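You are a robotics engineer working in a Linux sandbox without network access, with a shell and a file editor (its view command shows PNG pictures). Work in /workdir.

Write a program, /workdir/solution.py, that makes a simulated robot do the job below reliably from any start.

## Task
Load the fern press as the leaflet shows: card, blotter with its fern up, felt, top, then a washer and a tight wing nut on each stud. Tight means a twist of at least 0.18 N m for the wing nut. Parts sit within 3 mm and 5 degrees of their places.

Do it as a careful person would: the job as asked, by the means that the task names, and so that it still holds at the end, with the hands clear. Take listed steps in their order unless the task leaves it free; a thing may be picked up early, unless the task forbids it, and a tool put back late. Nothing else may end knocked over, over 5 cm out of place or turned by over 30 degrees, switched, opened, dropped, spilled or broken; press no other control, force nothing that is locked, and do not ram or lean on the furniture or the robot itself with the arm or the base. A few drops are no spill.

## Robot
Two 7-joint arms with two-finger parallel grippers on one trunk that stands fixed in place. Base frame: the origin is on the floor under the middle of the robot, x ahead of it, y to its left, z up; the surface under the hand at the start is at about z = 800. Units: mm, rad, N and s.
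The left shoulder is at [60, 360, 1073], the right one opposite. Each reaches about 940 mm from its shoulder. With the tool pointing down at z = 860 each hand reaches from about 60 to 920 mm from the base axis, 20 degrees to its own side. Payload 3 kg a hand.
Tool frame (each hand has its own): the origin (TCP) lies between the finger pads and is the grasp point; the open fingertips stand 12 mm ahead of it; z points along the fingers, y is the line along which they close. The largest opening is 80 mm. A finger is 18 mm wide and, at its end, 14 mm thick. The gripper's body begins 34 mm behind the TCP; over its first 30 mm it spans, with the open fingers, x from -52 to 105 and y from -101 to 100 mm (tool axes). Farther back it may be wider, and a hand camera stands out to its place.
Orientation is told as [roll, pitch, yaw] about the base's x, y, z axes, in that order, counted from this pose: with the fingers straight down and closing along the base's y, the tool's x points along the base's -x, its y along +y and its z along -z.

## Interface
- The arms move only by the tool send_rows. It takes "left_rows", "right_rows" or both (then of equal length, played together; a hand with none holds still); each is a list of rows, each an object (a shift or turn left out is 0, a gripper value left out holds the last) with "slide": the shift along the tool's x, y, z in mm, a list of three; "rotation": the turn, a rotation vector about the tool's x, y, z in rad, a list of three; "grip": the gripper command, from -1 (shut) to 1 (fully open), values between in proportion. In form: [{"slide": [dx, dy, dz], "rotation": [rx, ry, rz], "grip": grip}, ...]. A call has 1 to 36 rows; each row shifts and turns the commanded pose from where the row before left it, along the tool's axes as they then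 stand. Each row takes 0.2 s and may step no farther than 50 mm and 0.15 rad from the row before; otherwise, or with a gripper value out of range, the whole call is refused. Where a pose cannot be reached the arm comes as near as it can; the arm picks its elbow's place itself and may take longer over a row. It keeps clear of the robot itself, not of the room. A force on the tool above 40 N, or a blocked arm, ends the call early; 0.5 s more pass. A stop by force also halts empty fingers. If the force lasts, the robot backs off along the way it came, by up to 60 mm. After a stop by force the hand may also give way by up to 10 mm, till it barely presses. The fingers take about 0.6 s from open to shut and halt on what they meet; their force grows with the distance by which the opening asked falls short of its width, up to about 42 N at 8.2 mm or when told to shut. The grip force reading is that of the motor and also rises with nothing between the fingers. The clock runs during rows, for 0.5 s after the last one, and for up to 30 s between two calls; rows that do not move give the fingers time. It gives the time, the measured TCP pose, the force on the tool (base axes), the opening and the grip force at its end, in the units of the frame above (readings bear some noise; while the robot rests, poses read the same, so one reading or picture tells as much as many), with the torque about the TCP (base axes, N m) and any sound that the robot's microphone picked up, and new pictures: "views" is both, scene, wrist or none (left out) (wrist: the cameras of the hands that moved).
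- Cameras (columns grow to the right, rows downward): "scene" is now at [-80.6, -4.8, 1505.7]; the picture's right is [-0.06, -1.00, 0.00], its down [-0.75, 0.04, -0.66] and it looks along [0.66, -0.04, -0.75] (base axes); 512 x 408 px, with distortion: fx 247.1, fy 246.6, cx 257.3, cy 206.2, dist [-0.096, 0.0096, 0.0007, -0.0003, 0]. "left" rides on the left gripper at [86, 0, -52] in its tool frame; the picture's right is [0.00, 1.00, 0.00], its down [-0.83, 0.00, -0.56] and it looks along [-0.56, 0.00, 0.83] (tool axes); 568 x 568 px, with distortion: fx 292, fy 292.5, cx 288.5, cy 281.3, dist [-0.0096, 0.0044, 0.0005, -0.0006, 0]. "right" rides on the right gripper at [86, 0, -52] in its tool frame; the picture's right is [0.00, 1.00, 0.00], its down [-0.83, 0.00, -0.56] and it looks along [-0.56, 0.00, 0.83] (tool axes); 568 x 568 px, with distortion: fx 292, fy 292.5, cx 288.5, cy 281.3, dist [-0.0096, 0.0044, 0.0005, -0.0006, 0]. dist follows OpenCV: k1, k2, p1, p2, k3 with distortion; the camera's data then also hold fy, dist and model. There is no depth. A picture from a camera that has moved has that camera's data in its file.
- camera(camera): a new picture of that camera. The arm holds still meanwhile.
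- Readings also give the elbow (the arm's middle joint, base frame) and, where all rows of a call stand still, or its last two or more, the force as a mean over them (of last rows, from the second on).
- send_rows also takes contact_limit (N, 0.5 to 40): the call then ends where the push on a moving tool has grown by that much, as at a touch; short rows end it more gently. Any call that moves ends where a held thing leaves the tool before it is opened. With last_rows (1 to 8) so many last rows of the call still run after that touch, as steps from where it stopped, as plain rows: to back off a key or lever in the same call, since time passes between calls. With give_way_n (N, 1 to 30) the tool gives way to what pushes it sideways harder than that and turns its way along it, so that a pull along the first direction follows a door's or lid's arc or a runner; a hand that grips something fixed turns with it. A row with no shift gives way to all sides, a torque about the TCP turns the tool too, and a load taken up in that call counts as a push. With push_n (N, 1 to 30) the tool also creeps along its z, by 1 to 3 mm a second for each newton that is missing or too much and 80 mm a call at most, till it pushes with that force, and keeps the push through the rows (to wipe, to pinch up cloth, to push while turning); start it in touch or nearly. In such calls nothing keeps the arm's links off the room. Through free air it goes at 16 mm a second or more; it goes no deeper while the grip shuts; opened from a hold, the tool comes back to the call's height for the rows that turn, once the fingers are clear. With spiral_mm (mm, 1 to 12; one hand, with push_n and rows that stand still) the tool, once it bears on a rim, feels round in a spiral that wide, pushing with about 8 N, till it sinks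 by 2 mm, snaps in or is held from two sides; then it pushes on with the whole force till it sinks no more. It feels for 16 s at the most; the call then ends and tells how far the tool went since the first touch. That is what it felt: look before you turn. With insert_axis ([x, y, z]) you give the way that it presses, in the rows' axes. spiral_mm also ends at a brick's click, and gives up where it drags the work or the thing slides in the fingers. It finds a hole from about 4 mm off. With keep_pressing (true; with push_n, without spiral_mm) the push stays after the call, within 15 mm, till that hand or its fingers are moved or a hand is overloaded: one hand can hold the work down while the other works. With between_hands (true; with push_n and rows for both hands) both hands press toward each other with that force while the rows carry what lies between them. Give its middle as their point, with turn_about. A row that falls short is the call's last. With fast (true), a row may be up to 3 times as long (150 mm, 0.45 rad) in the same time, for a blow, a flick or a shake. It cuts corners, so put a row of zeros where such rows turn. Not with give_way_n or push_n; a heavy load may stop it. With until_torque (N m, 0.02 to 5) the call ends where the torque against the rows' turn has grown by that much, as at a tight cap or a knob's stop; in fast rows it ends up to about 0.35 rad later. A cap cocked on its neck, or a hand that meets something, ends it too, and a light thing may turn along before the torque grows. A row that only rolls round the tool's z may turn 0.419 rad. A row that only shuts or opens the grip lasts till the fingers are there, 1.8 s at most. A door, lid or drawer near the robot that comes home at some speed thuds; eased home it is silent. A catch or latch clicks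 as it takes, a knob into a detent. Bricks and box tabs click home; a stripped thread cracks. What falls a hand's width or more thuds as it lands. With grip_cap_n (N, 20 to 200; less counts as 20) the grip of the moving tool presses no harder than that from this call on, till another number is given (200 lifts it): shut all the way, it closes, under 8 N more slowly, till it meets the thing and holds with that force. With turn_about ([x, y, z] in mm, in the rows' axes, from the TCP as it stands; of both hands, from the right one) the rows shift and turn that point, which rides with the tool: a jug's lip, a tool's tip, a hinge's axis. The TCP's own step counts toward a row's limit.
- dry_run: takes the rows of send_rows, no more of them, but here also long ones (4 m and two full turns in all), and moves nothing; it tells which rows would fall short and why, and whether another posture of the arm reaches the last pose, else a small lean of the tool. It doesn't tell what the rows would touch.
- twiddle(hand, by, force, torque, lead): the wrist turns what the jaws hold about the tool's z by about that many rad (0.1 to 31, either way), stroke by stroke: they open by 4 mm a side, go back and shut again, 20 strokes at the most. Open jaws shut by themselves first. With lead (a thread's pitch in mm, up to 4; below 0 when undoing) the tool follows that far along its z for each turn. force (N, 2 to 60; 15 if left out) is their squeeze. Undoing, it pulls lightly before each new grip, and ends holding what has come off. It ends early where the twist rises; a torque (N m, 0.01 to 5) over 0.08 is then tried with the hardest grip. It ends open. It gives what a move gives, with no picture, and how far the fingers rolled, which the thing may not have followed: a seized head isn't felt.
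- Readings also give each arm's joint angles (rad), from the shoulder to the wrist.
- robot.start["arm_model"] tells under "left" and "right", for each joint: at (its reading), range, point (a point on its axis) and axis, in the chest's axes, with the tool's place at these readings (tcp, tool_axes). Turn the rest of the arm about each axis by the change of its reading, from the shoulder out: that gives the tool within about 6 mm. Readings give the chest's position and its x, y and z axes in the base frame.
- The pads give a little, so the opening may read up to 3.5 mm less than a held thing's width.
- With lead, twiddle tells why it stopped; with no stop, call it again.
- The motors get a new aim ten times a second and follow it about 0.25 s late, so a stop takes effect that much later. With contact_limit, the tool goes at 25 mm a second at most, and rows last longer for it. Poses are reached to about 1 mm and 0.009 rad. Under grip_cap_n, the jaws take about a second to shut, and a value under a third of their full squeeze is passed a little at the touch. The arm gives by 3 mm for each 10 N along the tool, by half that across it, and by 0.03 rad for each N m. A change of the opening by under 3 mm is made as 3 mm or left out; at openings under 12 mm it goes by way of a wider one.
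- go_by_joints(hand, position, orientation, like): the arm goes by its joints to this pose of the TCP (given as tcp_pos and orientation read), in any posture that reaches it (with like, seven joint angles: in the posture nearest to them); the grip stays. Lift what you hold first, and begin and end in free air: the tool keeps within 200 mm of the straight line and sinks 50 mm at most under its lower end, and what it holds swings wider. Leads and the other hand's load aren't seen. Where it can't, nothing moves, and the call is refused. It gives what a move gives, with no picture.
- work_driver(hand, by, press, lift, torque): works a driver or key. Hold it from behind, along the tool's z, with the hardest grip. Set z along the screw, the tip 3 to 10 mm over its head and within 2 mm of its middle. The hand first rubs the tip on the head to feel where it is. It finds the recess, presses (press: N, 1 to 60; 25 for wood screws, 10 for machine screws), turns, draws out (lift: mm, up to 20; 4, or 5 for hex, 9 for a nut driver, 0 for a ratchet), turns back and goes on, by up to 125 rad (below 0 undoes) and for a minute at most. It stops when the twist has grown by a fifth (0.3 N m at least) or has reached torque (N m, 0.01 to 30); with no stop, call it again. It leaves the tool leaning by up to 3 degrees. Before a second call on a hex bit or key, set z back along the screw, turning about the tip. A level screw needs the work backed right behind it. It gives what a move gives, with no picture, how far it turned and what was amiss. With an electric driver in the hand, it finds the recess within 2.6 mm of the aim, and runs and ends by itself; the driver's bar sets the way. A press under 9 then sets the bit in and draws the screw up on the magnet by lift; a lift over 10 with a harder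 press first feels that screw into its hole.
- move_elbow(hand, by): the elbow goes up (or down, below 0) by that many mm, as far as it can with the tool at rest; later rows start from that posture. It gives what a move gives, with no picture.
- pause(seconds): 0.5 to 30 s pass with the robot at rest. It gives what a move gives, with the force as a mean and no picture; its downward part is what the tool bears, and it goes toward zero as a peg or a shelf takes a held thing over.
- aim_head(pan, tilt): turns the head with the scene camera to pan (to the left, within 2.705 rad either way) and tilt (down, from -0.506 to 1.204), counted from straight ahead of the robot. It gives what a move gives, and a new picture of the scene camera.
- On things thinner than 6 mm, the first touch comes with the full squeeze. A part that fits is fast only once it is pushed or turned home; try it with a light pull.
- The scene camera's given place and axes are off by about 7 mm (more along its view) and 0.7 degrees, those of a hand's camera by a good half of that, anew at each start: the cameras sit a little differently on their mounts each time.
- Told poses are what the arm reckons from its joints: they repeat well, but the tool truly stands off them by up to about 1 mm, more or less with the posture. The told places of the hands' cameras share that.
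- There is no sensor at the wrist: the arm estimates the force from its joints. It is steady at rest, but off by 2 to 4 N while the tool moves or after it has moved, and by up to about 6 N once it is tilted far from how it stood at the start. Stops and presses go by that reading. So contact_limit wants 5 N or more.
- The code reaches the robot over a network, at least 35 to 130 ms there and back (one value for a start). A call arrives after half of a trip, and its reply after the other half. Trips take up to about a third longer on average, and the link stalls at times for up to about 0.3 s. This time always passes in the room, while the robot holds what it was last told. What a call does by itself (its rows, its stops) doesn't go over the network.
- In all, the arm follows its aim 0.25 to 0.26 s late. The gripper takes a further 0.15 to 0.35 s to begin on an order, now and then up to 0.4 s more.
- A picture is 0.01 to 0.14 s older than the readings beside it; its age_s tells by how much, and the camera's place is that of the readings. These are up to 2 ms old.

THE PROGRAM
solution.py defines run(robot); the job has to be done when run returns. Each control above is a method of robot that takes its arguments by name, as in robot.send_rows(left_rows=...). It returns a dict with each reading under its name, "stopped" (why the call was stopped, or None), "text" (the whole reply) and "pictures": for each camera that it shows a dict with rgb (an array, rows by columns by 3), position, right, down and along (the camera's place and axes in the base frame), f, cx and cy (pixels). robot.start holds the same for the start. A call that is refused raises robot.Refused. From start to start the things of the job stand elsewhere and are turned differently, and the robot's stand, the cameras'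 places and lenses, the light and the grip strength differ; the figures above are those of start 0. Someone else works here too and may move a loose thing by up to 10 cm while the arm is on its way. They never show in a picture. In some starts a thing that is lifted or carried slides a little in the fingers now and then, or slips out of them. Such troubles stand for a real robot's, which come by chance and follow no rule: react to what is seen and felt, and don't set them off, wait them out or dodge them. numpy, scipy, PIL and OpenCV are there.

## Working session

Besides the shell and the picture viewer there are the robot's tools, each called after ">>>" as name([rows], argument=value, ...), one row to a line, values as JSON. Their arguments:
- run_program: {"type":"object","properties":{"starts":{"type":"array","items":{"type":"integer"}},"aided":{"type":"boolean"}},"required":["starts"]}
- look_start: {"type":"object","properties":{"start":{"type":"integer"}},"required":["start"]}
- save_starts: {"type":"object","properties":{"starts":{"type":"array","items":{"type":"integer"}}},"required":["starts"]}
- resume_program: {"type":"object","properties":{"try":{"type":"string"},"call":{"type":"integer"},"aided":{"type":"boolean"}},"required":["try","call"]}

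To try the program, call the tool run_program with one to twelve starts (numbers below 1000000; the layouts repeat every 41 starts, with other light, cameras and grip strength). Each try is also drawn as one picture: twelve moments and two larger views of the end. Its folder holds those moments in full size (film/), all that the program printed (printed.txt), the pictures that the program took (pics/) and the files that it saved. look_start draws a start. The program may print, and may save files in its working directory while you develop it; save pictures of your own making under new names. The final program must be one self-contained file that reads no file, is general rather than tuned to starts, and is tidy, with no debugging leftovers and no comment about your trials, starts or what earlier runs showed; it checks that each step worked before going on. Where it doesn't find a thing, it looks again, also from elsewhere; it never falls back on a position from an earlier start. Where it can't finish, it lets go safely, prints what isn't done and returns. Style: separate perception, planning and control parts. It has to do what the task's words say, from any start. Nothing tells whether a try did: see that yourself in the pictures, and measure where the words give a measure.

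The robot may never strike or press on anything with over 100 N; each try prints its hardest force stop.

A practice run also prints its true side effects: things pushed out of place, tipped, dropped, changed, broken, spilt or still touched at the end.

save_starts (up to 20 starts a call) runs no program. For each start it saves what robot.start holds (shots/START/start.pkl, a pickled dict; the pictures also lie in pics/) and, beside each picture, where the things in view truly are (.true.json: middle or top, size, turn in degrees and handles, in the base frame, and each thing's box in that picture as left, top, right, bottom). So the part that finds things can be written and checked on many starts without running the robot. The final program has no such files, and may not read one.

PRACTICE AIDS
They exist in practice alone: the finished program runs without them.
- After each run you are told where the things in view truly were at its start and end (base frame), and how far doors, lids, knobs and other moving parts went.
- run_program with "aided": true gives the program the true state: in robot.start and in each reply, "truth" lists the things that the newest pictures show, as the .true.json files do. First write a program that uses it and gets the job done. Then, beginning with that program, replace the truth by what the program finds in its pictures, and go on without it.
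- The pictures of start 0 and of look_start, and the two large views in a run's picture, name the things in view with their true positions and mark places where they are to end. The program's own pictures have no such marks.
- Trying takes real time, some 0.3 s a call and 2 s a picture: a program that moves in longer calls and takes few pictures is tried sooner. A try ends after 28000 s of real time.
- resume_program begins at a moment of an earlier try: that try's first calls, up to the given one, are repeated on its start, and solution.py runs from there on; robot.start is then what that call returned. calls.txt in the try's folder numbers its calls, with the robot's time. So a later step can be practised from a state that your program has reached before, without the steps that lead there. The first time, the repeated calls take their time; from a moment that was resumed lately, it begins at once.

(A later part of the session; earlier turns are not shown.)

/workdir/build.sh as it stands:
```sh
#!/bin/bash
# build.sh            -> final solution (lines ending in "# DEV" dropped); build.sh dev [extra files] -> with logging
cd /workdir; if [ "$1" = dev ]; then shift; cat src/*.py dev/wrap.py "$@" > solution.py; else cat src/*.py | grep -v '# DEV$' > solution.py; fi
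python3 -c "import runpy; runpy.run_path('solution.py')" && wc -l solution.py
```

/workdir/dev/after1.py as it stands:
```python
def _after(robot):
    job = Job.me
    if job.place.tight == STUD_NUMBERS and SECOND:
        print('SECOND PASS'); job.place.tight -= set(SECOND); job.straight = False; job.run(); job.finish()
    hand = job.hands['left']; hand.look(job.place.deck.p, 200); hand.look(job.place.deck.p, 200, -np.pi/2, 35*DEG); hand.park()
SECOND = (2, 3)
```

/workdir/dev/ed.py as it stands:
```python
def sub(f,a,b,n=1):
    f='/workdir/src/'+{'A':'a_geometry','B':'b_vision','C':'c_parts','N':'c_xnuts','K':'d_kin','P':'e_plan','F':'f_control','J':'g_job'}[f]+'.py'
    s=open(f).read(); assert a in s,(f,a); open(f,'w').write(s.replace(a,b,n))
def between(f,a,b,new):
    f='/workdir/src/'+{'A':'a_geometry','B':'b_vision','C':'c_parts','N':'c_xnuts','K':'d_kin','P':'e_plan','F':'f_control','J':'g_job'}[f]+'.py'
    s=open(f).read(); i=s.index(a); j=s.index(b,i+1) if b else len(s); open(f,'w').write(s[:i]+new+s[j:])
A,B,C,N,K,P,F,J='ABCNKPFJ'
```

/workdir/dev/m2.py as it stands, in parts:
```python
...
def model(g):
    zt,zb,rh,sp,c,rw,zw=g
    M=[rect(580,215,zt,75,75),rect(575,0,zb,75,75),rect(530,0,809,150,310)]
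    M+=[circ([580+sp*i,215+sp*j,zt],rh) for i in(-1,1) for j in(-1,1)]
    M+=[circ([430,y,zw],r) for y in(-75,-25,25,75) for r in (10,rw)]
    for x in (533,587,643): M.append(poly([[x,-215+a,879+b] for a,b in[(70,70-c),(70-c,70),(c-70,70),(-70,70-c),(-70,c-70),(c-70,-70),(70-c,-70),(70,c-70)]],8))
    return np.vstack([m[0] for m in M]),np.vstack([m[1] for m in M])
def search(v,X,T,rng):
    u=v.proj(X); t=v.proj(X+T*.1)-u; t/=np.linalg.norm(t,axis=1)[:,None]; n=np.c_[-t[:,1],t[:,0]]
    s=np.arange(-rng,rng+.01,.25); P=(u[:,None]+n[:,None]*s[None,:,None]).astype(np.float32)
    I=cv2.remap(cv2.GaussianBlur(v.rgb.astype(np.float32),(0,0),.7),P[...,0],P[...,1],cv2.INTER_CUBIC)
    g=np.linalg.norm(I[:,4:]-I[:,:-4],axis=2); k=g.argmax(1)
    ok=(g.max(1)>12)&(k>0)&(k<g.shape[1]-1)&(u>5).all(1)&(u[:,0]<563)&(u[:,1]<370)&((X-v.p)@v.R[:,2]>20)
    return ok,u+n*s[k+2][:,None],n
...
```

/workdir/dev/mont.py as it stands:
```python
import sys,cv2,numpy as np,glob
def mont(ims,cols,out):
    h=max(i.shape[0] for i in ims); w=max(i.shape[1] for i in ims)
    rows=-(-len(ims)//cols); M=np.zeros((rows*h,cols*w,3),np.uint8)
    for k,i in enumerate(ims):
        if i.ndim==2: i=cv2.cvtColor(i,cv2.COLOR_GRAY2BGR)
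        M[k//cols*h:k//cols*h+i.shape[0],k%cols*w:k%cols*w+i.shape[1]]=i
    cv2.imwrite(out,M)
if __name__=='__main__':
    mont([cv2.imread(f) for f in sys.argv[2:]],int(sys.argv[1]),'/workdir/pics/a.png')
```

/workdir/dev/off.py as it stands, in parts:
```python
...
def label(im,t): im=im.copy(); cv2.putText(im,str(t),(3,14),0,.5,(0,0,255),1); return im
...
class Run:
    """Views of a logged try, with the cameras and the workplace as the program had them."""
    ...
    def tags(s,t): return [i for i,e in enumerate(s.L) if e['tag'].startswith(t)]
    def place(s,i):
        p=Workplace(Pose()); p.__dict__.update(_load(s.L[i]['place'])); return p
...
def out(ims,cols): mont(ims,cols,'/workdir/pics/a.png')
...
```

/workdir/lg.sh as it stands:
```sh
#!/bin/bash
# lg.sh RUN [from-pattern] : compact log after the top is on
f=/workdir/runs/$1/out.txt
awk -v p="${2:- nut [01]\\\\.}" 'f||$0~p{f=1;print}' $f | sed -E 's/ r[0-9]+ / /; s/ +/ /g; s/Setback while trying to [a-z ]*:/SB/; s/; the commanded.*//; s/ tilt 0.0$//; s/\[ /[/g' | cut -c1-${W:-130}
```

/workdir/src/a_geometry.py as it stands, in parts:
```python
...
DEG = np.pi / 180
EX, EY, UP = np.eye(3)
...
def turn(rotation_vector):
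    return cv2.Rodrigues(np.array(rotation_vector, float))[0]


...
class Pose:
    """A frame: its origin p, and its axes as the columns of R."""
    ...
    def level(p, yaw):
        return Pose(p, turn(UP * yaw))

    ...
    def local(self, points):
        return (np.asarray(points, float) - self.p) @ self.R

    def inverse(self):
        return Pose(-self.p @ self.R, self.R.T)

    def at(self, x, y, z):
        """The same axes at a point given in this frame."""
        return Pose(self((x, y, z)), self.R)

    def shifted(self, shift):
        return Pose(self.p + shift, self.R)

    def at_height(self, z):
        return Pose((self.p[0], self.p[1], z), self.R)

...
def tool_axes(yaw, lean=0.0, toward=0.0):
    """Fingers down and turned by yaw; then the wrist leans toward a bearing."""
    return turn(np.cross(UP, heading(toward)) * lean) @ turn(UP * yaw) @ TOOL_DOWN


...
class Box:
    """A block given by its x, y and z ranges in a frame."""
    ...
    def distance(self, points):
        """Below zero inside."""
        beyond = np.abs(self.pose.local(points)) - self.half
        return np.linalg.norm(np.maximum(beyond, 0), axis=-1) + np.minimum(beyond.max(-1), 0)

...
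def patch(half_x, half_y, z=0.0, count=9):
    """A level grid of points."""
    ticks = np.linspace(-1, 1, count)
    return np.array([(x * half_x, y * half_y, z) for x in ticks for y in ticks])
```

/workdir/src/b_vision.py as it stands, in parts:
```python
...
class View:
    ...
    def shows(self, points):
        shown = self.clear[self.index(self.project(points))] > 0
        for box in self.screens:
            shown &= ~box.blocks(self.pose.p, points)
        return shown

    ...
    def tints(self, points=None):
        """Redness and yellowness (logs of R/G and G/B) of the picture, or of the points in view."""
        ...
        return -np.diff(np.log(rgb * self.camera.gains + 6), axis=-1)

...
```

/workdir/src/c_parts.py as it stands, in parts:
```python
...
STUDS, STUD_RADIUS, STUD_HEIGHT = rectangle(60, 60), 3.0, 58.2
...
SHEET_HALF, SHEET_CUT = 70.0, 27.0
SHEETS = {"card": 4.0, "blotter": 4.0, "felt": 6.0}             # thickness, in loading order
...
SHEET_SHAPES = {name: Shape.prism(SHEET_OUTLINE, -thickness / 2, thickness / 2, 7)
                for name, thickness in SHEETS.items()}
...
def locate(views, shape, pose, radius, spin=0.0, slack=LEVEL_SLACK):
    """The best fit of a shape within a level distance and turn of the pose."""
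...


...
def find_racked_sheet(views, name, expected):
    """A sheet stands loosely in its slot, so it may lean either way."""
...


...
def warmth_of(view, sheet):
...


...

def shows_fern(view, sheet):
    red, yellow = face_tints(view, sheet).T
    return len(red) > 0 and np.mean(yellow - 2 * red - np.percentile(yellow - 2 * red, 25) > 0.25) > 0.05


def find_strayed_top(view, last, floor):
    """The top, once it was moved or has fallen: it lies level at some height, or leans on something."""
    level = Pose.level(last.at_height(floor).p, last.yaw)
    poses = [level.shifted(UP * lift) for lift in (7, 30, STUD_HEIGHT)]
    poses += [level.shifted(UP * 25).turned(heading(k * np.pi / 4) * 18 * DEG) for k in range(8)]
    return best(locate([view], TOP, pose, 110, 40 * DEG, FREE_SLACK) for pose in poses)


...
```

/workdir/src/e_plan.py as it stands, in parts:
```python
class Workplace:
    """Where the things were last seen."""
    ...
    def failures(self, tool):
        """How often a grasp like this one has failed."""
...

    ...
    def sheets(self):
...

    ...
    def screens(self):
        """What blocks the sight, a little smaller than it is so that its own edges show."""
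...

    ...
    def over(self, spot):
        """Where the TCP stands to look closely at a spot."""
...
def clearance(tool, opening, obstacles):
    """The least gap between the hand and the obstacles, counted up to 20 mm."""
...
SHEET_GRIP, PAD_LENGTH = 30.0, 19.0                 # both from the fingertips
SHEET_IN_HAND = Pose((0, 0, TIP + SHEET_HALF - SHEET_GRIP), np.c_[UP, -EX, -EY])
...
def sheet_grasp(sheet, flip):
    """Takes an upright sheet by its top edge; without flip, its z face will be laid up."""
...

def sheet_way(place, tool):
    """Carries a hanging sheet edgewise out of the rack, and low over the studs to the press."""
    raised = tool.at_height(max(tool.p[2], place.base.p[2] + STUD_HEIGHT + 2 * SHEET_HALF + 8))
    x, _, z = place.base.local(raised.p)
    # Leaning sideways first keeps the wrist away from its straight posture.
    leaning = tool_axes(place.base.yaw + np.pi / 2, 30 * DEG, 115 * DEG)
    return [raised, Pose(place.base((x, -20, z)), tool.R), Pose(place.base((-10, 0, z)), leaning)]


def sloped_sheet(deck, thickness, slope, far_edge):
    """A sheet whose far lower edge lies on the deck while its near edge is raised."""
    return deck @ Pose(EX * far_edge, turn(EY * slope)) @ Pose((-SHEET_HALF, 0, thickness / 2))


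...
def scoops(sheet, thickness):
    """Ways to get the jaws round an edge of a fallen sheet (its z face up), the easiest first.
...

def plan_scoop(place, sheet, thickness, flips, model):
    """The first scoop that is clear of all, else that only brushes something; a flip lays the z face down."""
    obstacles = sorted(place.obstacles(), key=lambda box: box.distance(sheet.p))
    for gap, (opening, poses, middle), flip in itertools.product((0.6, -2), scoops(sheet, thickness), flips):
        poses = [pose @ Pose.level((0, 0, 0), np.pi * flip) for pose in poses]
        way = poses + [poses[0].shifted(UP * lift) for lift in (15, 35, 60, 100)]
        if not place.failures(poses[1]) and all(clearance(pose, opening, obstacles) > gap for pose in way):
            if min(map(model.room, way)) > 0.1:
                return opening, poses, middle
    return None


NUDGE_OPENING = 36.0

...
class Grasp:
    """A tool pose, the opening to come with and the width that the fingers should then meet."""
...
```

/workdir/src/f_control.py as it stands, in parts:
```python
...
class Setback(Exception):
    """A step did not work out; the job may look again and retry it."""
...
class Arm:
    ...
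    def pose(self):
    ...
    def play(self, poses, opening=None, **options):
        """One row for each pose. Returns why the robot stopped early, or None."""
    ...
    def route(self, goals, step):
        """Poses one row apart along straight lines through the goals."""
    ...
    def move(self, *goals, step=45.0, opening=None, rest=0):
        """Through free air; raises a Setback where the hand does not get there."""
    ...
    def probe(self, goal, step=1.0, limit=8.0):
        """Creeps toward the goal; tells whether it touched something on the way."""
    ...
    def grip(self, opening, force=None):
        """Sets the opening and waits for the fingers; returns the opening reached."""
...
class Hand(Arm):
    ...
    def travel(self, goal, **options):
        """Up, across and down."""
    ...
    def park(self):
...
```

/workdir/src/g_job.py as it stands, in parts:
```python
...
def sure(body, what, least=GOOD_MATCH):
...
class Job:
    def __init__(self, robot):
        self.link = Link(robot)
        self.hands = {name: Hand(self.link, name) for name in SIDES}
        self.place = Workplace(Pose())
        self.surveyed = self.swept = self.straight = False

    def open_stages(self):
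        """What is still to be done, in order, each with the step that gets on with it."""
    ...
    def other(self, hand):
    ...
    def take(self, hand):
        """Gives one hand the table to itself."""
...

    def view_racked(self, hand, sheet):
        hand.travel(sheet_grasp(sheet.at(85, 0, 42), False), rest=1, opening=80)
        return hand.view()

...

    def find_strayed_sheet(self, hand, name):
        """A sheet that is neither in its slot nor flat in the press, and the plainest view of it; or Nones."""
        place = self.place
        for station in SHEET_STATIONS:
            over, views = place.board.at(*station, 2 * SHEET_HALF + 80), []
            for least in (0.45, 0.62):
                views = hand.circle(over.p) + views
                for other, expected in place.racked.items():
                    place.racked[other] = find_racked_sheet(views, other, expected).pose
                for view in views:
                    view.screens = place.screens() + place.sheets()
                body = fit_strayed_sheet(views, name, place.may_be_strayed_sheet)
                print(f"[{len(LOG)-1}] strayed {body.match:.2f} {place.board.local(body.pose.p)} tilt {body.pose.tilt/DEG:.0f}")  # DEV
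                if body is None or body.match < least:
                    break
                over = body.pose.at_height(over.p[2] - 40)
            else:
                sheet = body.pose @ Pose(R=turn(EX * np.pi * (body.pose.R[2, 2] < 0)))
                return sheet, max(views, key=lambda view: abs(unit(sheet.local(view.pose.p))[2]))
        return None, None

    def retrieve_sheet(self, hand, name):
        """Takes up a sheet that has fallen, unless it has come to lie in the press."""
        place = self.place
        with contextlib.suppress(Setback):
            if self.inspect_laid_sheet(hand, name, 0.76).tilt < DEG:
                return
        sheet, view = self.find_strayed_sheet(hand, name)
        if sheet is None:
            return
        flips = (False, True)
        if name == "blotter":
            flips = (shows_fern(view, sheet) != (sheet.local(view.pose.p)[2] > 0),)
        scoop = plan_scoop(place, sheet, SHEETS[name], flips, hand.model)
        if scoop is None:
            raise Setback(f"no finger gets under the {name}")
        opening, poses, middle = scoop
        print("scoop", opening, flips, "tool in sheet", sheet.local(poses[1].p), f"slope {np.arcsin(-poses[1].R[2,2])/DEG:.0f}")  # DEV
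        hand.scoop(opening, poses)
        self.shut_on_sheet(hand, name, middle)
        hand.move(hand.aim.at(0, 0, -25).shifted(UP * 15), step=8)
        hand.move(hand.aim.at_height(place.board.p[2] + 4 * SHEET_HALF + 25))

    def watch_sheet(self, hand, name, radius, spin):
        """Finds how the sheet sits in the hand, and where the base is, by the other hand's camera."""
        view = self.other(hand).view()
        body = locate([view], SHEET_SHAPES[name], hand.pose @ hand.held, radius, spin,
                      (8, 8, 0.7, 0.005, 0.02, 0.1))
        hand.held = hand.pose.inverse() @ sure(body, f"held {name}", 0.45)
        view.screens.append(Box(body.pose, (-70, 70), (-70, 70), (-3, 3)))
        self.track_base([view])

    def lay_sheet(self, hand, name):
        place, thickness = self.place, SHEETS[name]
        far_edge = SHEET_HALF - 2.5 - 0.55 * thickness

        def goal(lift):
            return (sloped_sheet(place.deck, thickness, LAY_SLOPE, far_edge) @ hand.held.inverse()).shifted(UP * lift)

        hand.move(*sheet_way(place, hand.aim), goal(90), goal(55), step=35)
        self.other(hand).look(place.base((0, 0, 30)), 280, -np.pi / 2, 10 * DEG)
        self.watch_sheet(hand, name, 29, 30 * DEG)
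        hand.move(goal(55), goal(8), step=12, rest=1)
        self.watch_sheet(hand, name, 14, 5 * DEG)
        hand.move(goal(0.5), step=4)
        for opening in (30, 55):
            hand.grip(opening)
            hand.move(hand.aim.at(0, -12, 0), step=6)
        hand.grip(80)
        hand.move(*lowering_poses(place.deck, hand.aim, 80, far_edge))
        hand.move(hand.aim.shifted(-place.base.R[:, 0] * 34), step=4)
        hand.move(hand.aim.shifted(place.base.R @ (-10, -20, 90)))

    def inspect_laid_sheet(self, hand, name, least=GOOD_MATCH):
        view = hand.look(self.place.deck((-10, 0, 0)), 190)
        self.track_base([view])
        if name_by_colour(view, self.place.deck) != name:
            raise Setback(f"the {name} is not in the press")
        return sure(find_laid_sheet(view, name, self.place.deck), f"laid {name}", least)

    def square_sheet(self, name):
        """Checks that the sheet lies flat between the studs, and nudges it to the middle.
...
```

```bash
cd /workdir && cat > dev/h2.py <<'EOF'
from ed import *
between(C, 'def shows_fern', 'def find_strayed_top', '''def find_fern(view, sheet):
    """The fern on the face in view, its x toward its tip and its z out of that face; None if it is blank."""
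    points = patch(62, 62, count=63)
    points = sheet(points[np.linalg.norm(points, axis=1) < 62])
    points = points[view.shows(points)]
    if len(points) < 500:
        return None
    green = view.tints(points) @ (-2, 1)
    leaves = points[green > np.percentile(green, 25) + 0.25]
    if len(leaves) < 0.04 * len(points):
        return None
    spread = leaves - leaves.mean(0)
    stem = np.linalg.svd(spread, full_matrices=False)[2][0]
    tip = -stem * np.sign((spread @ stem) @ np.sum(np.cross(spread, stem) ** 2, 1))        # the narrow end
    face = sheet.R[:, 2] * np.sign(sheet.local(view.pose.p)[2])
    return Pose(sheet.p, np.c_[tip, np.cross(face, tip), face])


''')
between(P, 'def sheet_way', 'def sloped_sheet', '''def suits_fern(tool, fern):
    """Whether a grasp is better than its flip: it lays the fern's tip to the right, or else its face up."""
    return 2 * tool.R[:, 0] @ fern.R[:, 0] > tool.R[:, 1] @ fern.R[:, 2]


def sheet_way(place, tool):
    """Carries a hanging sheet edgewise out of the rack, and low over the studs to the press."""
    raised = tool.at_height(max(tool.p[2], place.base.p[2] + STUD_HEIGHT + 2 * SHEET_HALF + 8))
    x, _, z = place.base.local(raised.p)
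    # Leaning sideways first keeps the wrist away from its straight posture.
    leaning = tool_axes(place.base.yaw + np.pi / 2, 30 * DEG, 115 * DEG)
    return [raised, Pose(place.base((x, -20, z)), tool.R), Pose(place.base((-10, 0, z)), leaning)]


def turning_poses(place):
    """A sheet on edge over the press: as the right hand holds it, as the left takes it, and rolled over."""
    axes = tool_axes(place.base.yaw + np.pi / 2, 30 * DEG, place.base.yaw - np.pi / 2)
    offered = Pose(place.base((-10, 0, STUD_HEIGHT + 120)), axes @ SHEET_IN_HAND.R)
    taken = offered @ Pose(R=turn(-UP * np.pi / 2))
    return offered, taken, taken @ Pose(R=turn(EX * np.pi))


''')
between(P, 'def plan_scoop', 'NUDGE_OPENING =', '''def plan_scoop(place, sheet, thickness, fern, model):
    """The first scoop that suits the fern, if any, and is clear of all, else that only brushes something."""
    obstacles = sorted(place.obstacles(), key=lambda box: box.distance(sheet.p))
    for gap, (opening, poses, middle), flip in itertools.product((0.6, -2), scoops(sheet, thickness), (0, np.pi)):
        poses = [pose @ Pose.level((0, 0, 0), flip) for pose in poses]
        if place.failures(poses[1]) or (fern and not suits_fern(poses[-1], fern)):
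            continue
        way = poses + [poses[0].shifted(UP * lift) for lift in (15, 35, 60, 100)]
        if all(clearance(pose, opening, obstacles) > gap for pose in way) and min(map(model.room, way)) > 0.1:
            return opening, poses, middle
    return None


''')
sub(J, '''        self.surveyed = self.swept = self.straight = False
''', '''        self.surveyed = self.swept = self.straight = False
        self.fern_down = False          # as the blotter would be laid from the present grasp
''')
between(J, '    def view_racked', '    def find_strayed_sheet', '''    def view_racked(self, hand, sheet, face=1):
        hand.travel(sheet_grasp(sheet.at(85, 0, 42 * face), False), rest=1, opening=80)
        return hand.view()

    def load_sheet(self):
        hand, name = self.take(self.hands["right"]), list(SHEETS)[len(self.place.stack)]
        helper = self.other(hand)
        if name in self.place.racked:
            self.pick_sheet(hand, name)
        elif not hand.held and not helper.held:
            self.retrieve_sheet(hand, name)
        if helper.held or (hand.held and self.fern_down):
            self.turn_over(hand, name)
        if hand.held:
            self.lay_sheet(hand, name)
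        self.square_sheet(name)

    def pick_sheet(self, hand, name):
        view, fern = self.view_racked(hand, self.place.racked[name]), None
        view.screens = []
        sheet = sure(find_racked_sheet([view], name, self.place.racked.pop(name)), name, 0.4)
        if name == "blotter":
            fern = find_fern(view, sheet) or find_fern(self.view_racked(hand, sheet, -1), sheet)
        flip = bool(fern) and not suits_fern(sheet_grasp(sheet, False), fern)
        hand.travel(sheet_grasp(sheet, flip).shifted(UP * 60), rest=1, opening=36)
        close = hand.view()
        close.screens = []
        sheet = sure(find_racked_sheet([view, close], name, sheet), name, 0.4)
        grasp = sheet_grasp(sheet, flip)
        hand.move(grasp.shifted(UP * 40), grasp, step=15)
        self.shut_on_sheet(hand, name, sheet.p)
        self.fern_down = bool(fern) and grasp.R[:, 1] @ fern.R[:, 2] > 0
        upright = grasp.shifted((sheet((-SHEET_HALF, 0, 0)) - grasp.p) * (1, 1, 0))
        hand.move(upright.shifted(UP * 5), upright.shifted(UP * 30), step=10)

    def shut_on_sheet(self, hand, name, middle):
        if abs(hand.grip(0, 200) - SHEETS[name] + 1) > 2:
            hand.grip(36)
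            raise Setback(f"the fingers missed the {name}")
        hand.held = Pose(hand.pose.local(middle) * (1, 0, 1), SHEET_IN_HAND.R)
        hand.source = Grasp(hand.aim, SHEETS[name], 18)

    def turn_over(self, hand, name):
        """The other hand takes the sheet by a side edge, rolls it over and gives it back."""
        helper, (offered, taken, rolled) = self.other(hand), turning_poses(self.place)
        if hand.held:
            self.pass_sheet(hand, name, [*sheet_way(self.place, hand.aim)[:2], offered @ hand.held.inverse()], taken)
        self.pass_sheet(helper, name, [rolled @ helper.held.inverse()], offered)
        self.fern_down = False
        helper.park()

    def pass_sheet(self, giver, name, way, expected):
        """One hand brings a sheet along a way; the other looks how it stands there and takes it over."""
        taker = self.other(giver)
        taker.travel((expected @ SHEET_IN_HAND.inverse()).at(0, 60, -85), opening=36)
        giver.move(*way, step=35, rest=1)
        body = locate([taker.view()], SHEET_SHAPES[name], expected, 25, 30 * DEG, (8, 8, 1.5, 0.005, 0.005, 0.1))
        sheet = sure(body, f"offered {name}", 0.4)
        grasp = sheet @ SHEET_IN_HAND.inverse()
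        taker.move(grasp.at(0, 0, -85), grasp.at(0, 0, -SHEET_GRIP - 8))
        try:
            if taker.probe(grasp, step=5, limit=12):
                raise Setback(f"the fingers ran into the {name}")
            self.shut_on_sheet(taker, name, sheet.p)
            giver.grip(36)
        finally:
            empty = giver if taker.held else taker
            empty.move(empty.aim.at(0, 0, -85), step=15)

''')
sub(J, '''        flips = (False, True)
        if name == "blotter":
            flips = (shows_fern(view, sheet) != (sheet.local(view.pose.p)[2] > 0),)
        scoop = plan_scoop(place, sheet, SHEETS[name], flips, hand.model)
''', '''        fern = find_fern(view, sheet) if name == "blotter" else None
        scoop = plan_scoop(place, sheet, SHEETS[name], fern, hand.model)
''')
sub(J, '''        self.shut_on_sheet(hand, name, middle)
        hand.move(hand.aim.at(0, 0, -25)''', '''        self.shut_on_sheet(hand, name, middle)
        self.fern_down = False          # till the look before laying tells otherwise
        hand.move(hand.aim.at(0, 0, -25)''')
sub(J, '''        view.screens.append(Box(body.pose, (-70, 70), (-70, 70), (-3, 3)))
''', '''        self.fern_down = name == "blotter" and not find_fern(view, body.pose)
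        view.screens.append(Box(body.pose, (-70, 70), (-70, 70), (-3, 3)))
''')
sub(J, '''        self.watch_sheet(hand, name, 29, 30 * DEG)
''', '''        self.watch_sheet(hand, name, 29, 30 * DEG)
        if self.fern_down:
            raise Setback("the fern is on the underside")
''')
sub(J, '''            raise Setback(f"the {name} is not in the press")
''', '''            raise Setback(f"the {name} is not in the press")
        if name == "blotter" and not find_fern(view, self.place.deck):
            raise Setback("the blotter's fern is not up")
''')
EOF
python3 dev/h2.py && cat > dev/h3.py <<'EOF'
from off import *
p=Workplace(Pose((530,0,809)))
for s in turning_poses(p): g=s@SHEET_IN_HAND.inverse(); print(g.p-p.base.p,g.R[:,2],g.R[:,0])
for d in sorted(glob.glob('runs/03[34]_*')):
    r=Run(d[5:]); res=[]
    i=r.tags('view_racked<pick_sheet')[1]; v=r[i]; v.screens=[]
    sh=find_racked_sheet([v],'blotter',r.place(i).racked['blotter']).pose
    f=find_fern(v,sh)
    pts=patch(62,62,count=63); pts=sh(pts[np.linalg.norm(pts,axis=1)<62]); pts=pts[v.shows(pts)]; g=v.tints(pts)@(-2,1); lv=pts[g>np.percentile(g,25)+.25]; sp=lv-lv.mean(0)
    cor=np.corrcoef(sp@f.R[:,0],np.sum(np.cross(sp,f.R[:,0])**2,1))[0,1]
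    back=find_fern(r[r.tags('view_racked<name')[2]],sh)
    k=[j for j in r.tags('inspect_laid') if len(r.place(j).stack)==1][-1]
    print(d[5:],f.R[:,0],f.R[:,2],f'{len(lv)/len(pts):.2f} cor {cor:.2f}', np.percentile((lv-sh.p)@f.R[:,0],(0.5,99.5)),'blank faces:',back,find_fern(r[k],r.place(k).deck))
EOF
python3 dev/h3.py
cat > dev/sheets.py <<'EOF'
_stages = Job.open_stages
def _few(self): return {k: v for k, v in _stages(self).items() if k.startswith(("find the press", "lay", "put the top"))}
Job.open_stages = _few
_ff = find_fern
def find_fern(view, sheet):
    f = _ff(view, sheet); print('  fern', f and (f.R[:, 0].round(2).tolist(), f.R[:, 2].round(2).tolist()), 'warmth', round(float(warmth_of(view, sheet)), 2)); return f
_ss = Job.shut_on_sheet
def _shut(self, hand, name, middle):
    _ss(self, hand, name, middle); print('  shut', hand.name, hand.opening, hand.held.p, [h.force for h in self.hands.values()])
Job.shut_on_sheet = _shut
EOF
./build.sh dev dev/after1.py dev/sheets.py
```

```text
[-10.   -26.   223.23] [-0.    0.5  -0.87] [-0.   -0.87 -0.5 ]
[-10.    45.03 204.2 ] [-0.   -0.87 -0.5 ] [ 0.   -0.5   0.87]
[-10.    45.03 204.2 ] [-0.   -0.87 -0.5 ] [-0.    0.5  -0.87]
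033_start1025 [ 0.   -0.99  0.16] [-1. -0. -0.] 0.19 cor -0.16 [-42.14  38.1 ] blank faces: None None
033_start1026 [ 0.   -0.99  0.15] [-1. -0.  0.] 0.23 cor -0.20 [-41.55  42.76] blank faces: None None
033_start1029 [-0.   -0.99  0.17] [-1.  0. -0.] 0.21 cor -0.18 [-41.78  39.08] blank faces: None None
033_start1030 [ 0.   -0.98  0.17] [-1. -0. -0.] 0.19 cor -0.19 [-41.85  38.34] blank faces: None None
033_start1032 [ 0.   -0.99  0.13] [-1. -0.  0.] 0.25 cor -0.16 [-41.48  44.04] blank faces: None None
033_start1033 [ 0.   -0.99  0.16] [-1. -0. -0.] 0.21 cor -0.16 [-42.34  42.1 ] blank faces: None None
033_start1034 [ 0.   -0.99  0.13] [-1. -0.  0.] 0.26 cor -0.16 [-41.76  44.31] blank faces: None None
033_start1035 [ 0.   -0.99  0.15] [-1. -0.  0.] 0.21 cor -0.16 [-41.41  41.08] blank faces: None None
033_start1036 [ 0.   -0.99  0.14] [-1. -0.  0.] 0.23 cor -0.17 [-41.74  43.23] blank faces: None None
033_start1045 [-0.   -0.99  0.14] [-1.  0.  0.] 0.19 cor -0.19 [-41.92  41.41] blank faces: None None
033_start1062 [-0.   -0.99  0.17] [-1.  0.  0.] 0.20 cor -0.15 [-42.45  40.7 ] blank faces: None None
033_start1063 [ 0.   -0.99  0.15] [-1. -0.  0.] 0.20 cor -0.23 [-42.02  42.2 ] blank faces: None None
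034_start1037 [ 0.   -0.98  0.18] [-1. -0. -0.] 0.19 cor -0.19 [-41.39  38.31] blank faces: None None
034_start1038 [-0.   -0.98  0.19] [-1.  0.  0.] 0.21 cor -0.14 [-41.73  37.7 ] blank faces: None None
034_start1039 [-0.   -0.99  0.14] [-1.  0.  0.] 0.25 cor -0.17 [-41.32  42.88] blank faces: None None
034_start1040 [ 0.   -0.99  0.12] [-1. -0.  0.] 0.22 cor -0.23 [-41.53  46.93] blank faces: None None
034_start1044 [ 0.   -0.99  0.14] [-1. -0.  0.] 0.27 cor -0.16 [-41.72  46.73] blank faces: None None
034_start1049 [-0.   -0.98  0.21] [-1.  0. -0.] 0.22 cor -0.15 [-43.09  39.15] blank faces: None None
034_start1051 [ 0.   -0.99  0.15] [-1. -0. -0.] 0.22 cor -0.16 [-41.87  43.9 ] blank faces: None None
034_start1052 [-0.   -0.98  0.18] [-1.  0.  0.] 0.22 cor -0.19 [-42.11  40.42] blank faces: None None
034_start1053 [ 0.   -0.99  0.15] [-1. -0. -0.] 0.23 cor -0.15 [-41.91  41.57] blank faces: None None
034_start1054 [-0.   -1.    0.09] [-1.  0.  0.] 0.26 cor -0.19 [-40.77  49.06] blank faces: None None
034_start1071 [ 0.   -0.99  0.15] [-1. -0. -0.] 0.22 cor -0.16 [-41.9   38.26] blank faces: None None
034_start1103 [-0.   -0.98  0.17] [-1.  0. -0.] 0.20 cor -0.20 [-41.6   36.72] blank faces: None None
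2439 solution.py
```

>>> run_program(starts=[1200,1207,1203])

```text
start 1200: the program ran to its end; ended at 313 s after 186 calls; force stops 0; side effects: none; picture: runs/036_start1200/film.png
truly, at the start (base frame, mm): brown backing card middle [695.0, -265.0, 879.0], turned -90.0 degrees; fern blotter middle [585.0, -265.0, 879.0], turned -90.0 degrees; blue felt pad middle [640.0, -265.0, 879.0], turned -90.0 degrees; press top middle [630.0, 165.0, 839.0], turned -90.0 degrees; washer middle [480.0, 25.0, 818.0], turned -90.0 degrees; washer middle [480.0, -25.0, 818.0], turned -90.0 degrees; washer middle [480.0, -75.0, 818.0], turned -90.0 degrees; washer middle [480.0, -125.0, 818.0], turned -90.0 degrees; wing nut middle [534.0, 57.0, 816.0], turned -3.0 degrees; wing nut middle [437.0, -7.0, 816.0], turned 174.0 degrees; wing nut middle [443.0, -244.0, 816.0], turned 31.0 degrees; wing nut middle [539.0, -301.0, 816.0], turned -163.0 degrees; press base middle [625.0, -50.0, 838.0], turned -90.0 degrees; fern press board middle [580.0, -50.0, 814.0], turned -90.0 degrees; fern press leaflet middle [879.0, 149.0, 933.0], turned -92.0 degrees
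truly, at the end (base frame, mm): brown backing card middle [625.0, -50.0, 828.0], turned 90.0 degrees; fern blotter middle [625.0, -50.0, 832.0], turned -90.0 degrees; blue felt pad middle [625.0, -50.0, 837.0], turned 90.0 degrees; press top middle [625.0, -50.0, 856.0], turned -90.0 degrees; washer middle [480.0, 25.0, 818.0], turned -90.0 degrees; washer middle [480.0, -25.0, 818.0], turned -90.0 degrees; washer middle [480.0, -75.0, 818.0], turned -90.0 degrees; washer middle [480.0, -125.0, 818.0], turned -90.0 degrees; wing nut middle [534.0, 57.0, 816.0], turned -3.0 degrees; wing nut middle [437.0, -7.0, 816.0], turned 174.0 degrees; wing nut middle [443.0, -244.0, 816.0], turned 31.0 degrees; wing nut middle [539.0, -301.0, 816.0], turned -163.0 degrees; unstapled canvas middle [520.0, 750.0, 810.0], turned 90.0 degrees; tube tray middle [460.0, -850.0, 815.0], turned 90.0 degrees

start 1207: the program ran to its end; ended at 311 s after 169 calls; force stops 0; side effects: none; picture: runs/036_start1207/film.png
truly, at the start (base frame, mm): brown backing card middle [595.0, -365.0, 879.0], turned -90.0 degrees; fern blotter middle [485.0, -365.0, 879.0], turned -90.0 degrees; blue felt pad middle [540.0, -365.0, 879.0], turned -90.0 degrees; press top middle [530.0, 65.0, 839.0], turned -90.0 degrees; washer middle [380.0, -175.0, 818.0], turned -90.0 degrees; washer middle [380.0, -225.0, 818.0], turned -90.0 degrees; wing nut middle [380.0, 110.0, 818.0], turned -120.0 degrees; wing nut middle [377.0, -29.0, 816.0], turned 129.0 degrees; wing nut middle [426.0, -365.0, 816.0], turned -3.0 degrees; wing nut middle [351.0, -355.0, 816.0], turned -166.0 degrees; fern press leaflet middle [790.0, 44.0, 933.0], turned -87.0 degrees; press base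 middle [525.0, -150.0, 838.0], turned -90.0 degrees; fern press board middle [480.0, -150.0, 814.0], turned -90.0 degrees
truly, at the end (base frame, mm): brown backing card middle [525.0, -150.0, 828.0], turned 90.0 degrees; fern blotter middle [525.0, -150.0, 832.0], turned -90.0 degrees; blue felt pad middle [525.0, -151.0, 837.0], turned 90.0 degrees; press top middle [526.0, -150.0, 856.0], turned -90.0 degrees; washer middle [380.0, -75.0, 818.0], turned -90.0 degrees; washer middle [380.0, -125.0, 818.0], turned -90.0 degrees; washer middle [380.0, -175.0, 818.0], turned -90.0 degrees; washer middle [380.0, -225.0, 818.0], turned -90.0 degrees; wing nut middle [380.0, 110.0, 818.0], turned -120.0 degrees; wing nut middle [377.0, -29.0, 816.0], turned 129.0 degrees; wing nut middle [426.0, -365.0, 816.0], turned -3.0 degrees; wing nut middle [351.0, -355.0, 816.0], turned -166.0 degrees; unstapled canvas middle [420.0, 650.0, 810.0], turned 90.0 degrees; staple gun lever middle [625.0, 678.0, 937.0], turned to -0.0 degrees (shut 0.0, open 22.0); staple gun middle [640.0, 680.0, 852.0], turned -170.0 degrees; rinsing jar middle [620.0, -770.0, 850.0], turned 90.0 degrees
truly, parts that move: staple gun lever turns from 0 (shut) to 22 (open) degrees: -0 at the start, -0 to -0 on the way, -0 at the end

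start 1203: the program ran to its end; ended at 305 s after 180 calls; force stops 0; side effects: none; picture: runs/036_start1203/film.png
truly, at the start (base frame, mm): brown backing card middle [645.0, -165.0, 879.0], turned -90.0 degrees; fern blotter middle [535.0, -165.0, 879.0], turned -90.0 degrees; blue felt pad middle [590.0, -165.0, 879.0], turned -90.0 degrees; press top middle [580.0, 265.0, 839.0], turned -90.0 degrees; washer middle [430.0, 125.0, 818.0], turned -90.0 degrees; washer middle [430.0, 75.0, 818.0], turned -90.0 degrees; washer middle [430.0, 25.0, 818.0], turned -90.0 degrees; washer middle [430.0, -25.0, 818.0], turned -90.0 degrees; wing nut middle [440.0, 163.0, 816.0], turned 149.0 degrees; wing nut middle [368.0, -24.0, 806.0], turned -113.0 degrees; wing nut middle [478.0, -118.0, 816.0], turned -60.0 degrees; wing nut middle [381.0, -136.0, 816.0], turned 172.0 degrees; press base middle [575.0, 50.0, 838.0], turned -90.0 degrees; fern press board middle [530.0, 50.0, 814.0], turned -90.0 degrees; fern press leaflet middle [826.0, 255.0, 933.0], turned -90.0 degrees
truly, at the end (base frame, mm): brown backing card middle [575.0, 50.0, 828.0], turned 90.0 degrees; fern blotter middle [575.0, 50.0, 832.0], turned -90.0 degrees; blue felt pad middle [575.0, 50.0, 837.0], turned 90.0 degrees; press top middle [575.0, 49.0, 856.0], turned -90.0 degrees; washer middle [430.0, 125.0, 818.0], turned -90.0 degrees; washer middle [430.0, 75.0, 818.0], turned -90.0 degrees; washer middle [430.0, 25.0, 818.0], turned -90.0 degrees; washer middle [430.0, -25.0, 818.0], turned -90.0 degrees; wing nut middle [440.0, 163.0, 816.0], turned 149.0 degrees; wing nut middle [368.0, -24.0, 806.0], turned -113.0 degrees; wing nut middle [478.0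, -118.0, 816.0], turned -60.0 degrees; wing nut middle [381.0, -136.0, 816.0], turned 172.0 degrees; tube tray middle [410.0, -750.0, 815.0], turned 90.0 degrees; unstapled canvas middle [470.0, 850.0, 810.0], turned 90.0 degrees
```

```bash
cd /workdir; ./lg.sh 036_start1207 " blotter" | head -32; grep -hE "offered|shut|Setback|!!|END" runs/036_start120[03]/out.txt | cut -c1-170; cat > dev/h4.py <<'EOF'
from off import *
ims=[]
for n in sys.argv[1:]:
    r=Run(n)
    ks=r.tags('pass_sheet')[:2]+[j for j in r.tags('watch') if len(r.place(j).stack)==1][:1]+[j for j in r.tags('inspect_laid') if len(r.place(j).stack)==1][-1:]
    ims+=[label(cv2.resize(r[k].e['pic']['rgb'][...,::-1],(380,380)),f'{n[-4:]}:{k}') for k in ks]
out(ims,4)
EOF
python3 dev/h4.py 036_start1200 036_start1207
```

```text
114s #57 [17] blotter 0.92 [485.4 -364.8 880.3] yaw 170.9 tilt 90.1
114s #57 fern ([0.0, -0.99, 0.13], [-1.0, -0.0, -0.0]) warmth 0.05
118s #59 [18] blotter 0.90 [485.9 -364.9 878.8] yaw -149.2 tilt 90.0
121s #61 shut right 3.9 [0.4 -0. 51.6] [array([1. , 0.8, 1. ]), array([0.4, 2.2, -0.2])]
131s #65 [19] offered blotter 0.89 [516.1 -150.1 988.5] yaw -90.1 tilt 90.3
137s #68 shut left 3.9 [0.5 -0. 51.9] [array([0. , -1. , -0.2]), array([0.9, 1.1, -3. ])]
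144s #73 [20] offered blotter 0.88 [515.4 -149.7 988.8] yaw 89.9 tilt 89.9
150s #76 shut right 3.9 [-0.2 -0. 51.3] [array([3. , -1.7, -1.2]), array([-1. , 1. , -0.3])]
166s #83 [22] held blotter 0.93 [533.4 -150.1 925. ] yaw 0.1 tilt 33.4
166s #83 fern ([0.1, -0.99, -0.06], [0.55, 0.0, 0.83]) warmth -0.01
166s #83 [22] press base 0.84 [525. -150.2 809.8] yaw 0.2
169s #85 [23] held blotter 0.92 [532.9 -149.6 878.6] yaw -0.2 tilt 32.9
169s #85 fern ([0.09, -0.99, -0.06], [0.54, 0.0, 0.84]) warmth -0.02
169s #85 [23] press base 0.81 [524.7 -149.9 810.2] yaw -0.3
191s #97 [24] press base 0.74 [525.1 -149.4 810.4] yaw 0.1
191s #97 fern ([0.11, -0.99, -0.0], [0.0, 0.0, 1.0]) warmth -0.05
191s #97 [24] laid blotter 1.00 [523.6 -149.2 832.5] yaw 0.2
202s #106 [25] press base 0.81 [524.9 -149.4 810.3] yaw 0.2
202s #106 fern ([0.12, -0.99, 0.0], [0.0, 0.0, 1.0]) warmth -0.05
202s #106 [25] laid blotter 1.00 [525.4 -149.3 832.5] yaw 0.0
205s #108 [26] felt 0.93 [540.8 -364.4 880.2] yaw 160.6 tilt 90.4
207s #110 [27] felt 0.90 [540.4 -364.3 880.5] yaw 179.4 tilt 90.2
210s #112 shut right 4.5 [-0.3 0. 52.7] [array([0.2, -0.2, 0. ]), array([0.9, 0.7, 0.2])]
226s #118 [29] held felt 0.77 [532. -150. 929.7] yaw -0.2 tilt 33.2
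226s #118 [29] press base 0.76 [525.1 -150.3 809.5] yaw 0.2
229s #120 [30] held felt 0.77 [531.4 -150.2 883.1] yaw -0.1 tilt 33.3
229s #120 [30] press base 0.91 [525. -150.1 810.2] yaw -0.2
250s #132 [31] press base 0.61 [525.1 -149.5 810.6] yaw 0.2
250s #132 [31] laid felt 0.91 [523.4 -149.4 837.5] yaw 0.4
262s #143 [32] press base 0.70 [525.1 -149.4 810.7] yaw 0.2
262s #143 [32] laid felt 0.94 [525.8 -149.6 837.5] yaw 0.1
272s #147 [33] top 1.00 [530.4 65.1 823.9] yaw 0.1
65s r66 #34   shut right 4.0 [-0.5  0.  51.9] [array([-1.3,  0.7, -0.7]), array([0.9, 0.2, 0.5])]
116s r137 #60   shut right 4.0 [ 0.1 -0.  51.8] [array([-1.2, -0.3, -1.3]), array([ 0.6, -0.4,  2.5])]
126s r156 #64   [19] offered blotter 0.83 [615.9 -49.  986.8] yaw -89.5 tilt 89.7
131s r165 #67   shut left 4.0 [ 1.1  0.  51.9] [array([-1. ,  1.3,  1.6]), array([ 3. , -0.2, -0.3])]
138s r178 #72   [20] offered blotter 0.93 [616.3 -50.9 987.3] yaw 89.8 tilt 89.8
143s r187 #75   shut right 4.0 [ 0.3 -0.  51.8] [array([ 1. ,  0.7, -0.3]), array([0.6, 0. , 1.8])]
213s r276 #124   shut right 4.4 [ 0. -0. 52.] [array([-0.6, -1.4, -1.3]), array([-0.7, -0.5,  1.8])]
313s r398 #186 END real 398 cpu 22 pictures 40
63s r64 #34   shut right 3.9 [-0.8  0.  52.4] [array([ 0.1,  0.4, -1.5]), array([-2.2,  1. , -1.2])]
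112s r132 #60   shut right 3.9 [ 0.5  0.  52.9] [array([ 0.3,  0.7, -0.8]), array([-2.2,  1.3,  0. ])]
122s r150 #64   [19] offered blotter 0.85 [565.9  51.4 987.4] yaw -89.6 tilt 90.2
127s r159 #67   shut left 3.9 [ 0.4 -0.  51.5] [array([-1.2,  0.6, -0.5]), array([ 0.2,  0.3, -1.2])]
134s r173 #72   [20] offered blotter 0.94 [566.2  48.7 987.3] yaw 90.3 tilt 89.9
140s r182 #75   shut right 3.9 [ 0.3 -0.  51.4] [array([0.7, 0.2, 0.1]), array([-0.7,  1.1,  0.4])]
206s r268 #121   shut right 4.5 [ 0.1  0.  52. ] [array([-0.9,  0.8,  0.2]), array([-1.9,  0.8,  1.2])]
305s r391 #180 END real 391 cpu 25 pictures 40
```

View /workdir/pics/a.png

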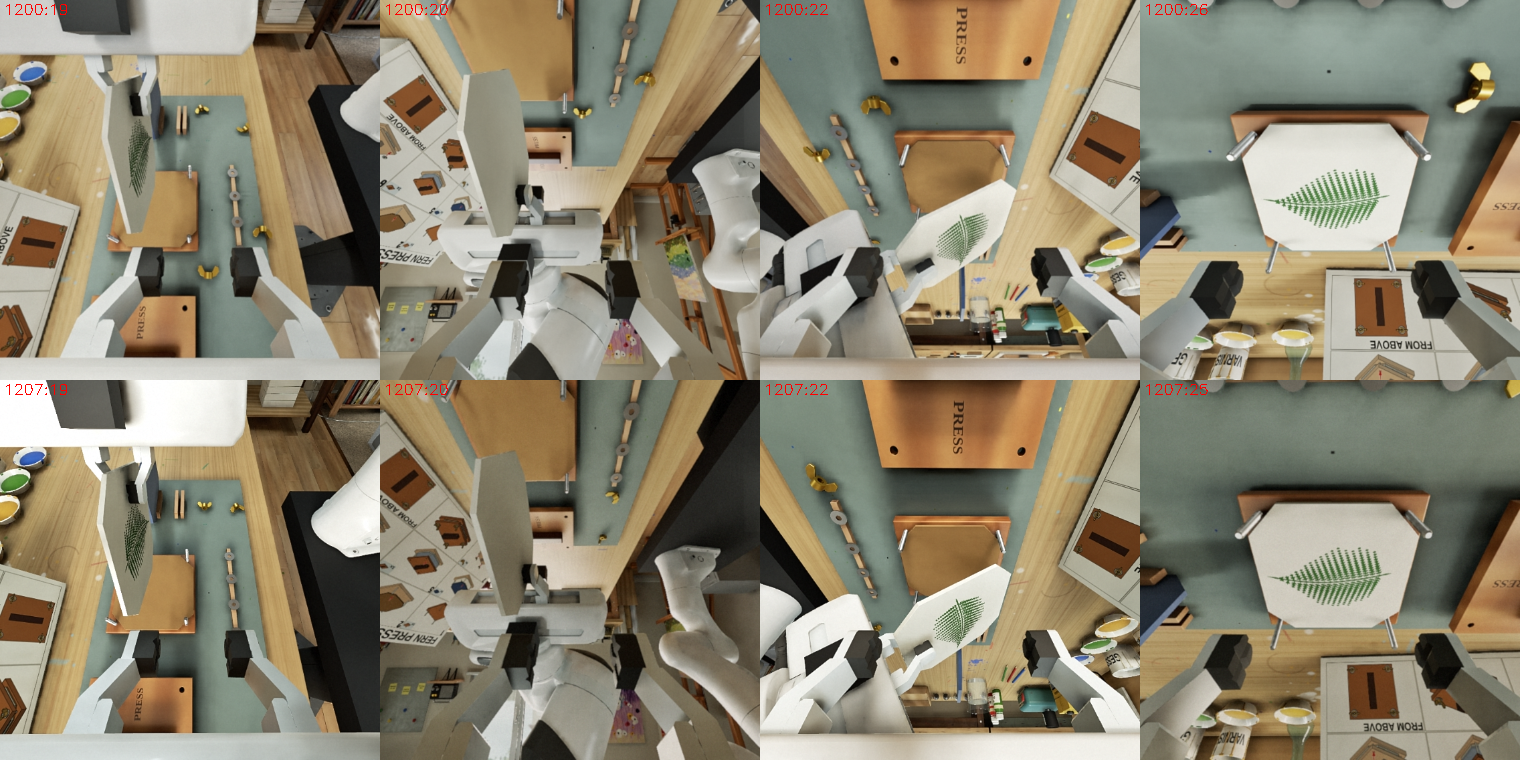

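```bash
cd /workdir && cp -r src bak/src_036
cat dev/dropsheet.py; python3 - <<'EOF'
import glob,re
m={}
for f in glob.glob('runs/03[2-4]_*/out.txt')+glob.glob('runs/02[6-9]_*/out.txt'):
    b=re.search(r'press base \S+ \[(.*?)\]',open(f).read())
    if b: m[int(f.split('start')[1].split('/')[0])%41]=tuple(int(round(float(x)/25)*25) for x in b[1].split()[:2])
print(sorted(m.items()))
EOF
```

```text
# test hook: lets each sheet go once on its way, and ends after the top
SECOND = ()
_lay = Job.lay_sheet; _dropped = []
def _lay_drop(self, hand, name):
    if name in _dropped: return _lay(self, hand, name)
    _dropped.append(name); place = self.place
    rng = np.random.default_rng(int(place.base.p[0] * 1e6) % 100000)
    over = Pose(place.base((-10, -20, 0)), tool_axes(place.base.yaw + np.pi / 2, 30 * DEG, 115 * DEG))
    g = sloped_sheet(place.deck, 4, LAY_SLOPE, 65) @ hand.held.inverse()
    poses = hand.route([*sheet_way(place, hand.aim), g.shifted(UP * 90), g.shifted(UP * 55)], 35)
    k = int(rng.uniform(0.03, 1) ** 1.3 * (len(poses) - 4))
    print('DROP', name, k, len(poses))
    hand.play(poses[:k]); hand.play(poses[k:k + 4], 12); hand.play([hand.aim] * 5)
    raise Setback('dropped')
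Job.lay_sheet = _lay_drop
_os = Job.open_stages
Job.open_stages = lambda self: {} if 'felt' in self.place.stack else _os(self)
SETBACKS_IN_A_ROW, TIME_LIMIT = 4, 700
_after = None
[(0, (575, 0)), (1, (625, 0)), (2, (475, -100)), (3, (475, 0)), (4, (675, 0)), (5, (525, 0)), (6, (525, 0)), (7, (575, -50)), (8, (475, -50)), (9, (625, -100)), (10, (625, -100)), (11, (625, -50)), (12, (625, 0)), (13, (625, -50)), (14, (575, 50)), (15, (625, 0)), (16, (575, 50)), (17, (625, 50)), (18, (525, -150)), (19, (625, -50)), (20, (575, 0)), (21, (625, 0)), (22, (525, -50)), (23, (625, -100)), (24, (625, 0)), (25, (675, 0)), (26, (675, 0)), (27, (575, -50)), (28, (525, -100)), (29, (625, 50)), (30, (525, -100)), (32, (475, -50)), (33, (525, -50)), (35, (525, -50)), (36, (575, 50)), (37, (475, -150)), (38, (475, -100)), (39, (675, -100)), (40, (525, 0))]
```

```bash
cd /workdir && cat > dev/faults.py <<'EOF'
_pass = Job.pass_sheet; _pick = Job.pick_sheet; _done = set()
def _mode(self): return {(475, 0): 'A', (475, -150): 'A', (675, 0): 'B', (575, 0): 'R', (625, 0): 'M', (525, 0): 'L', (625, -100): 'R', (575, -50): 'M', (625, -50): 'L'}.get(tuple(int(round(x / 25) * 25) for x in self.place.home.p[:2]))
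def _pass_fault(self, giver, name, way, expected):
    m = _mode(self)
    if giver.name in _done or not (m == 'A' or (m == 'R') == (giver.name == 'right') and m in ('R', 'M', 'L')): return _pass(self, giver, name, way, expected)
    _done.add(giver.name)
    self.other(giver).travel((expected @ SHEET_IN_HAND.inverse()).at(0, 60, -85), opening=36)
    if m == 'M':
        poses = giver.route(way, 35); giver.play(poses[:3]); giver.play(poses[3:], 12)
    else:
        giver.move(*way, step=35, rest=1)
        if m != 'A': giver.grip(12)
    giver.play([giver.aim] * 5)
    raise Setback('INJECTED ' + m)
def _pick_fault(self, hand, name):
    _pick(self, hand, name)
    if _mode(self) == 'B': self.fern_down = False
Job.pass_sheet, Job.pick_sheet = _pass_fault, _pick_fault
_os2 = Job.open_stages
Job.open_stages = lambda self: {} if 'blotter' in self.place.stack else _os2(self)
SETBACKS_IN_A_ROW, TIME_LIMIT = 4, 420
EOF
./build.sh dev dev/after1.py dev/sheets.py dev/faults.py
```

```text
2460 solution.py
```

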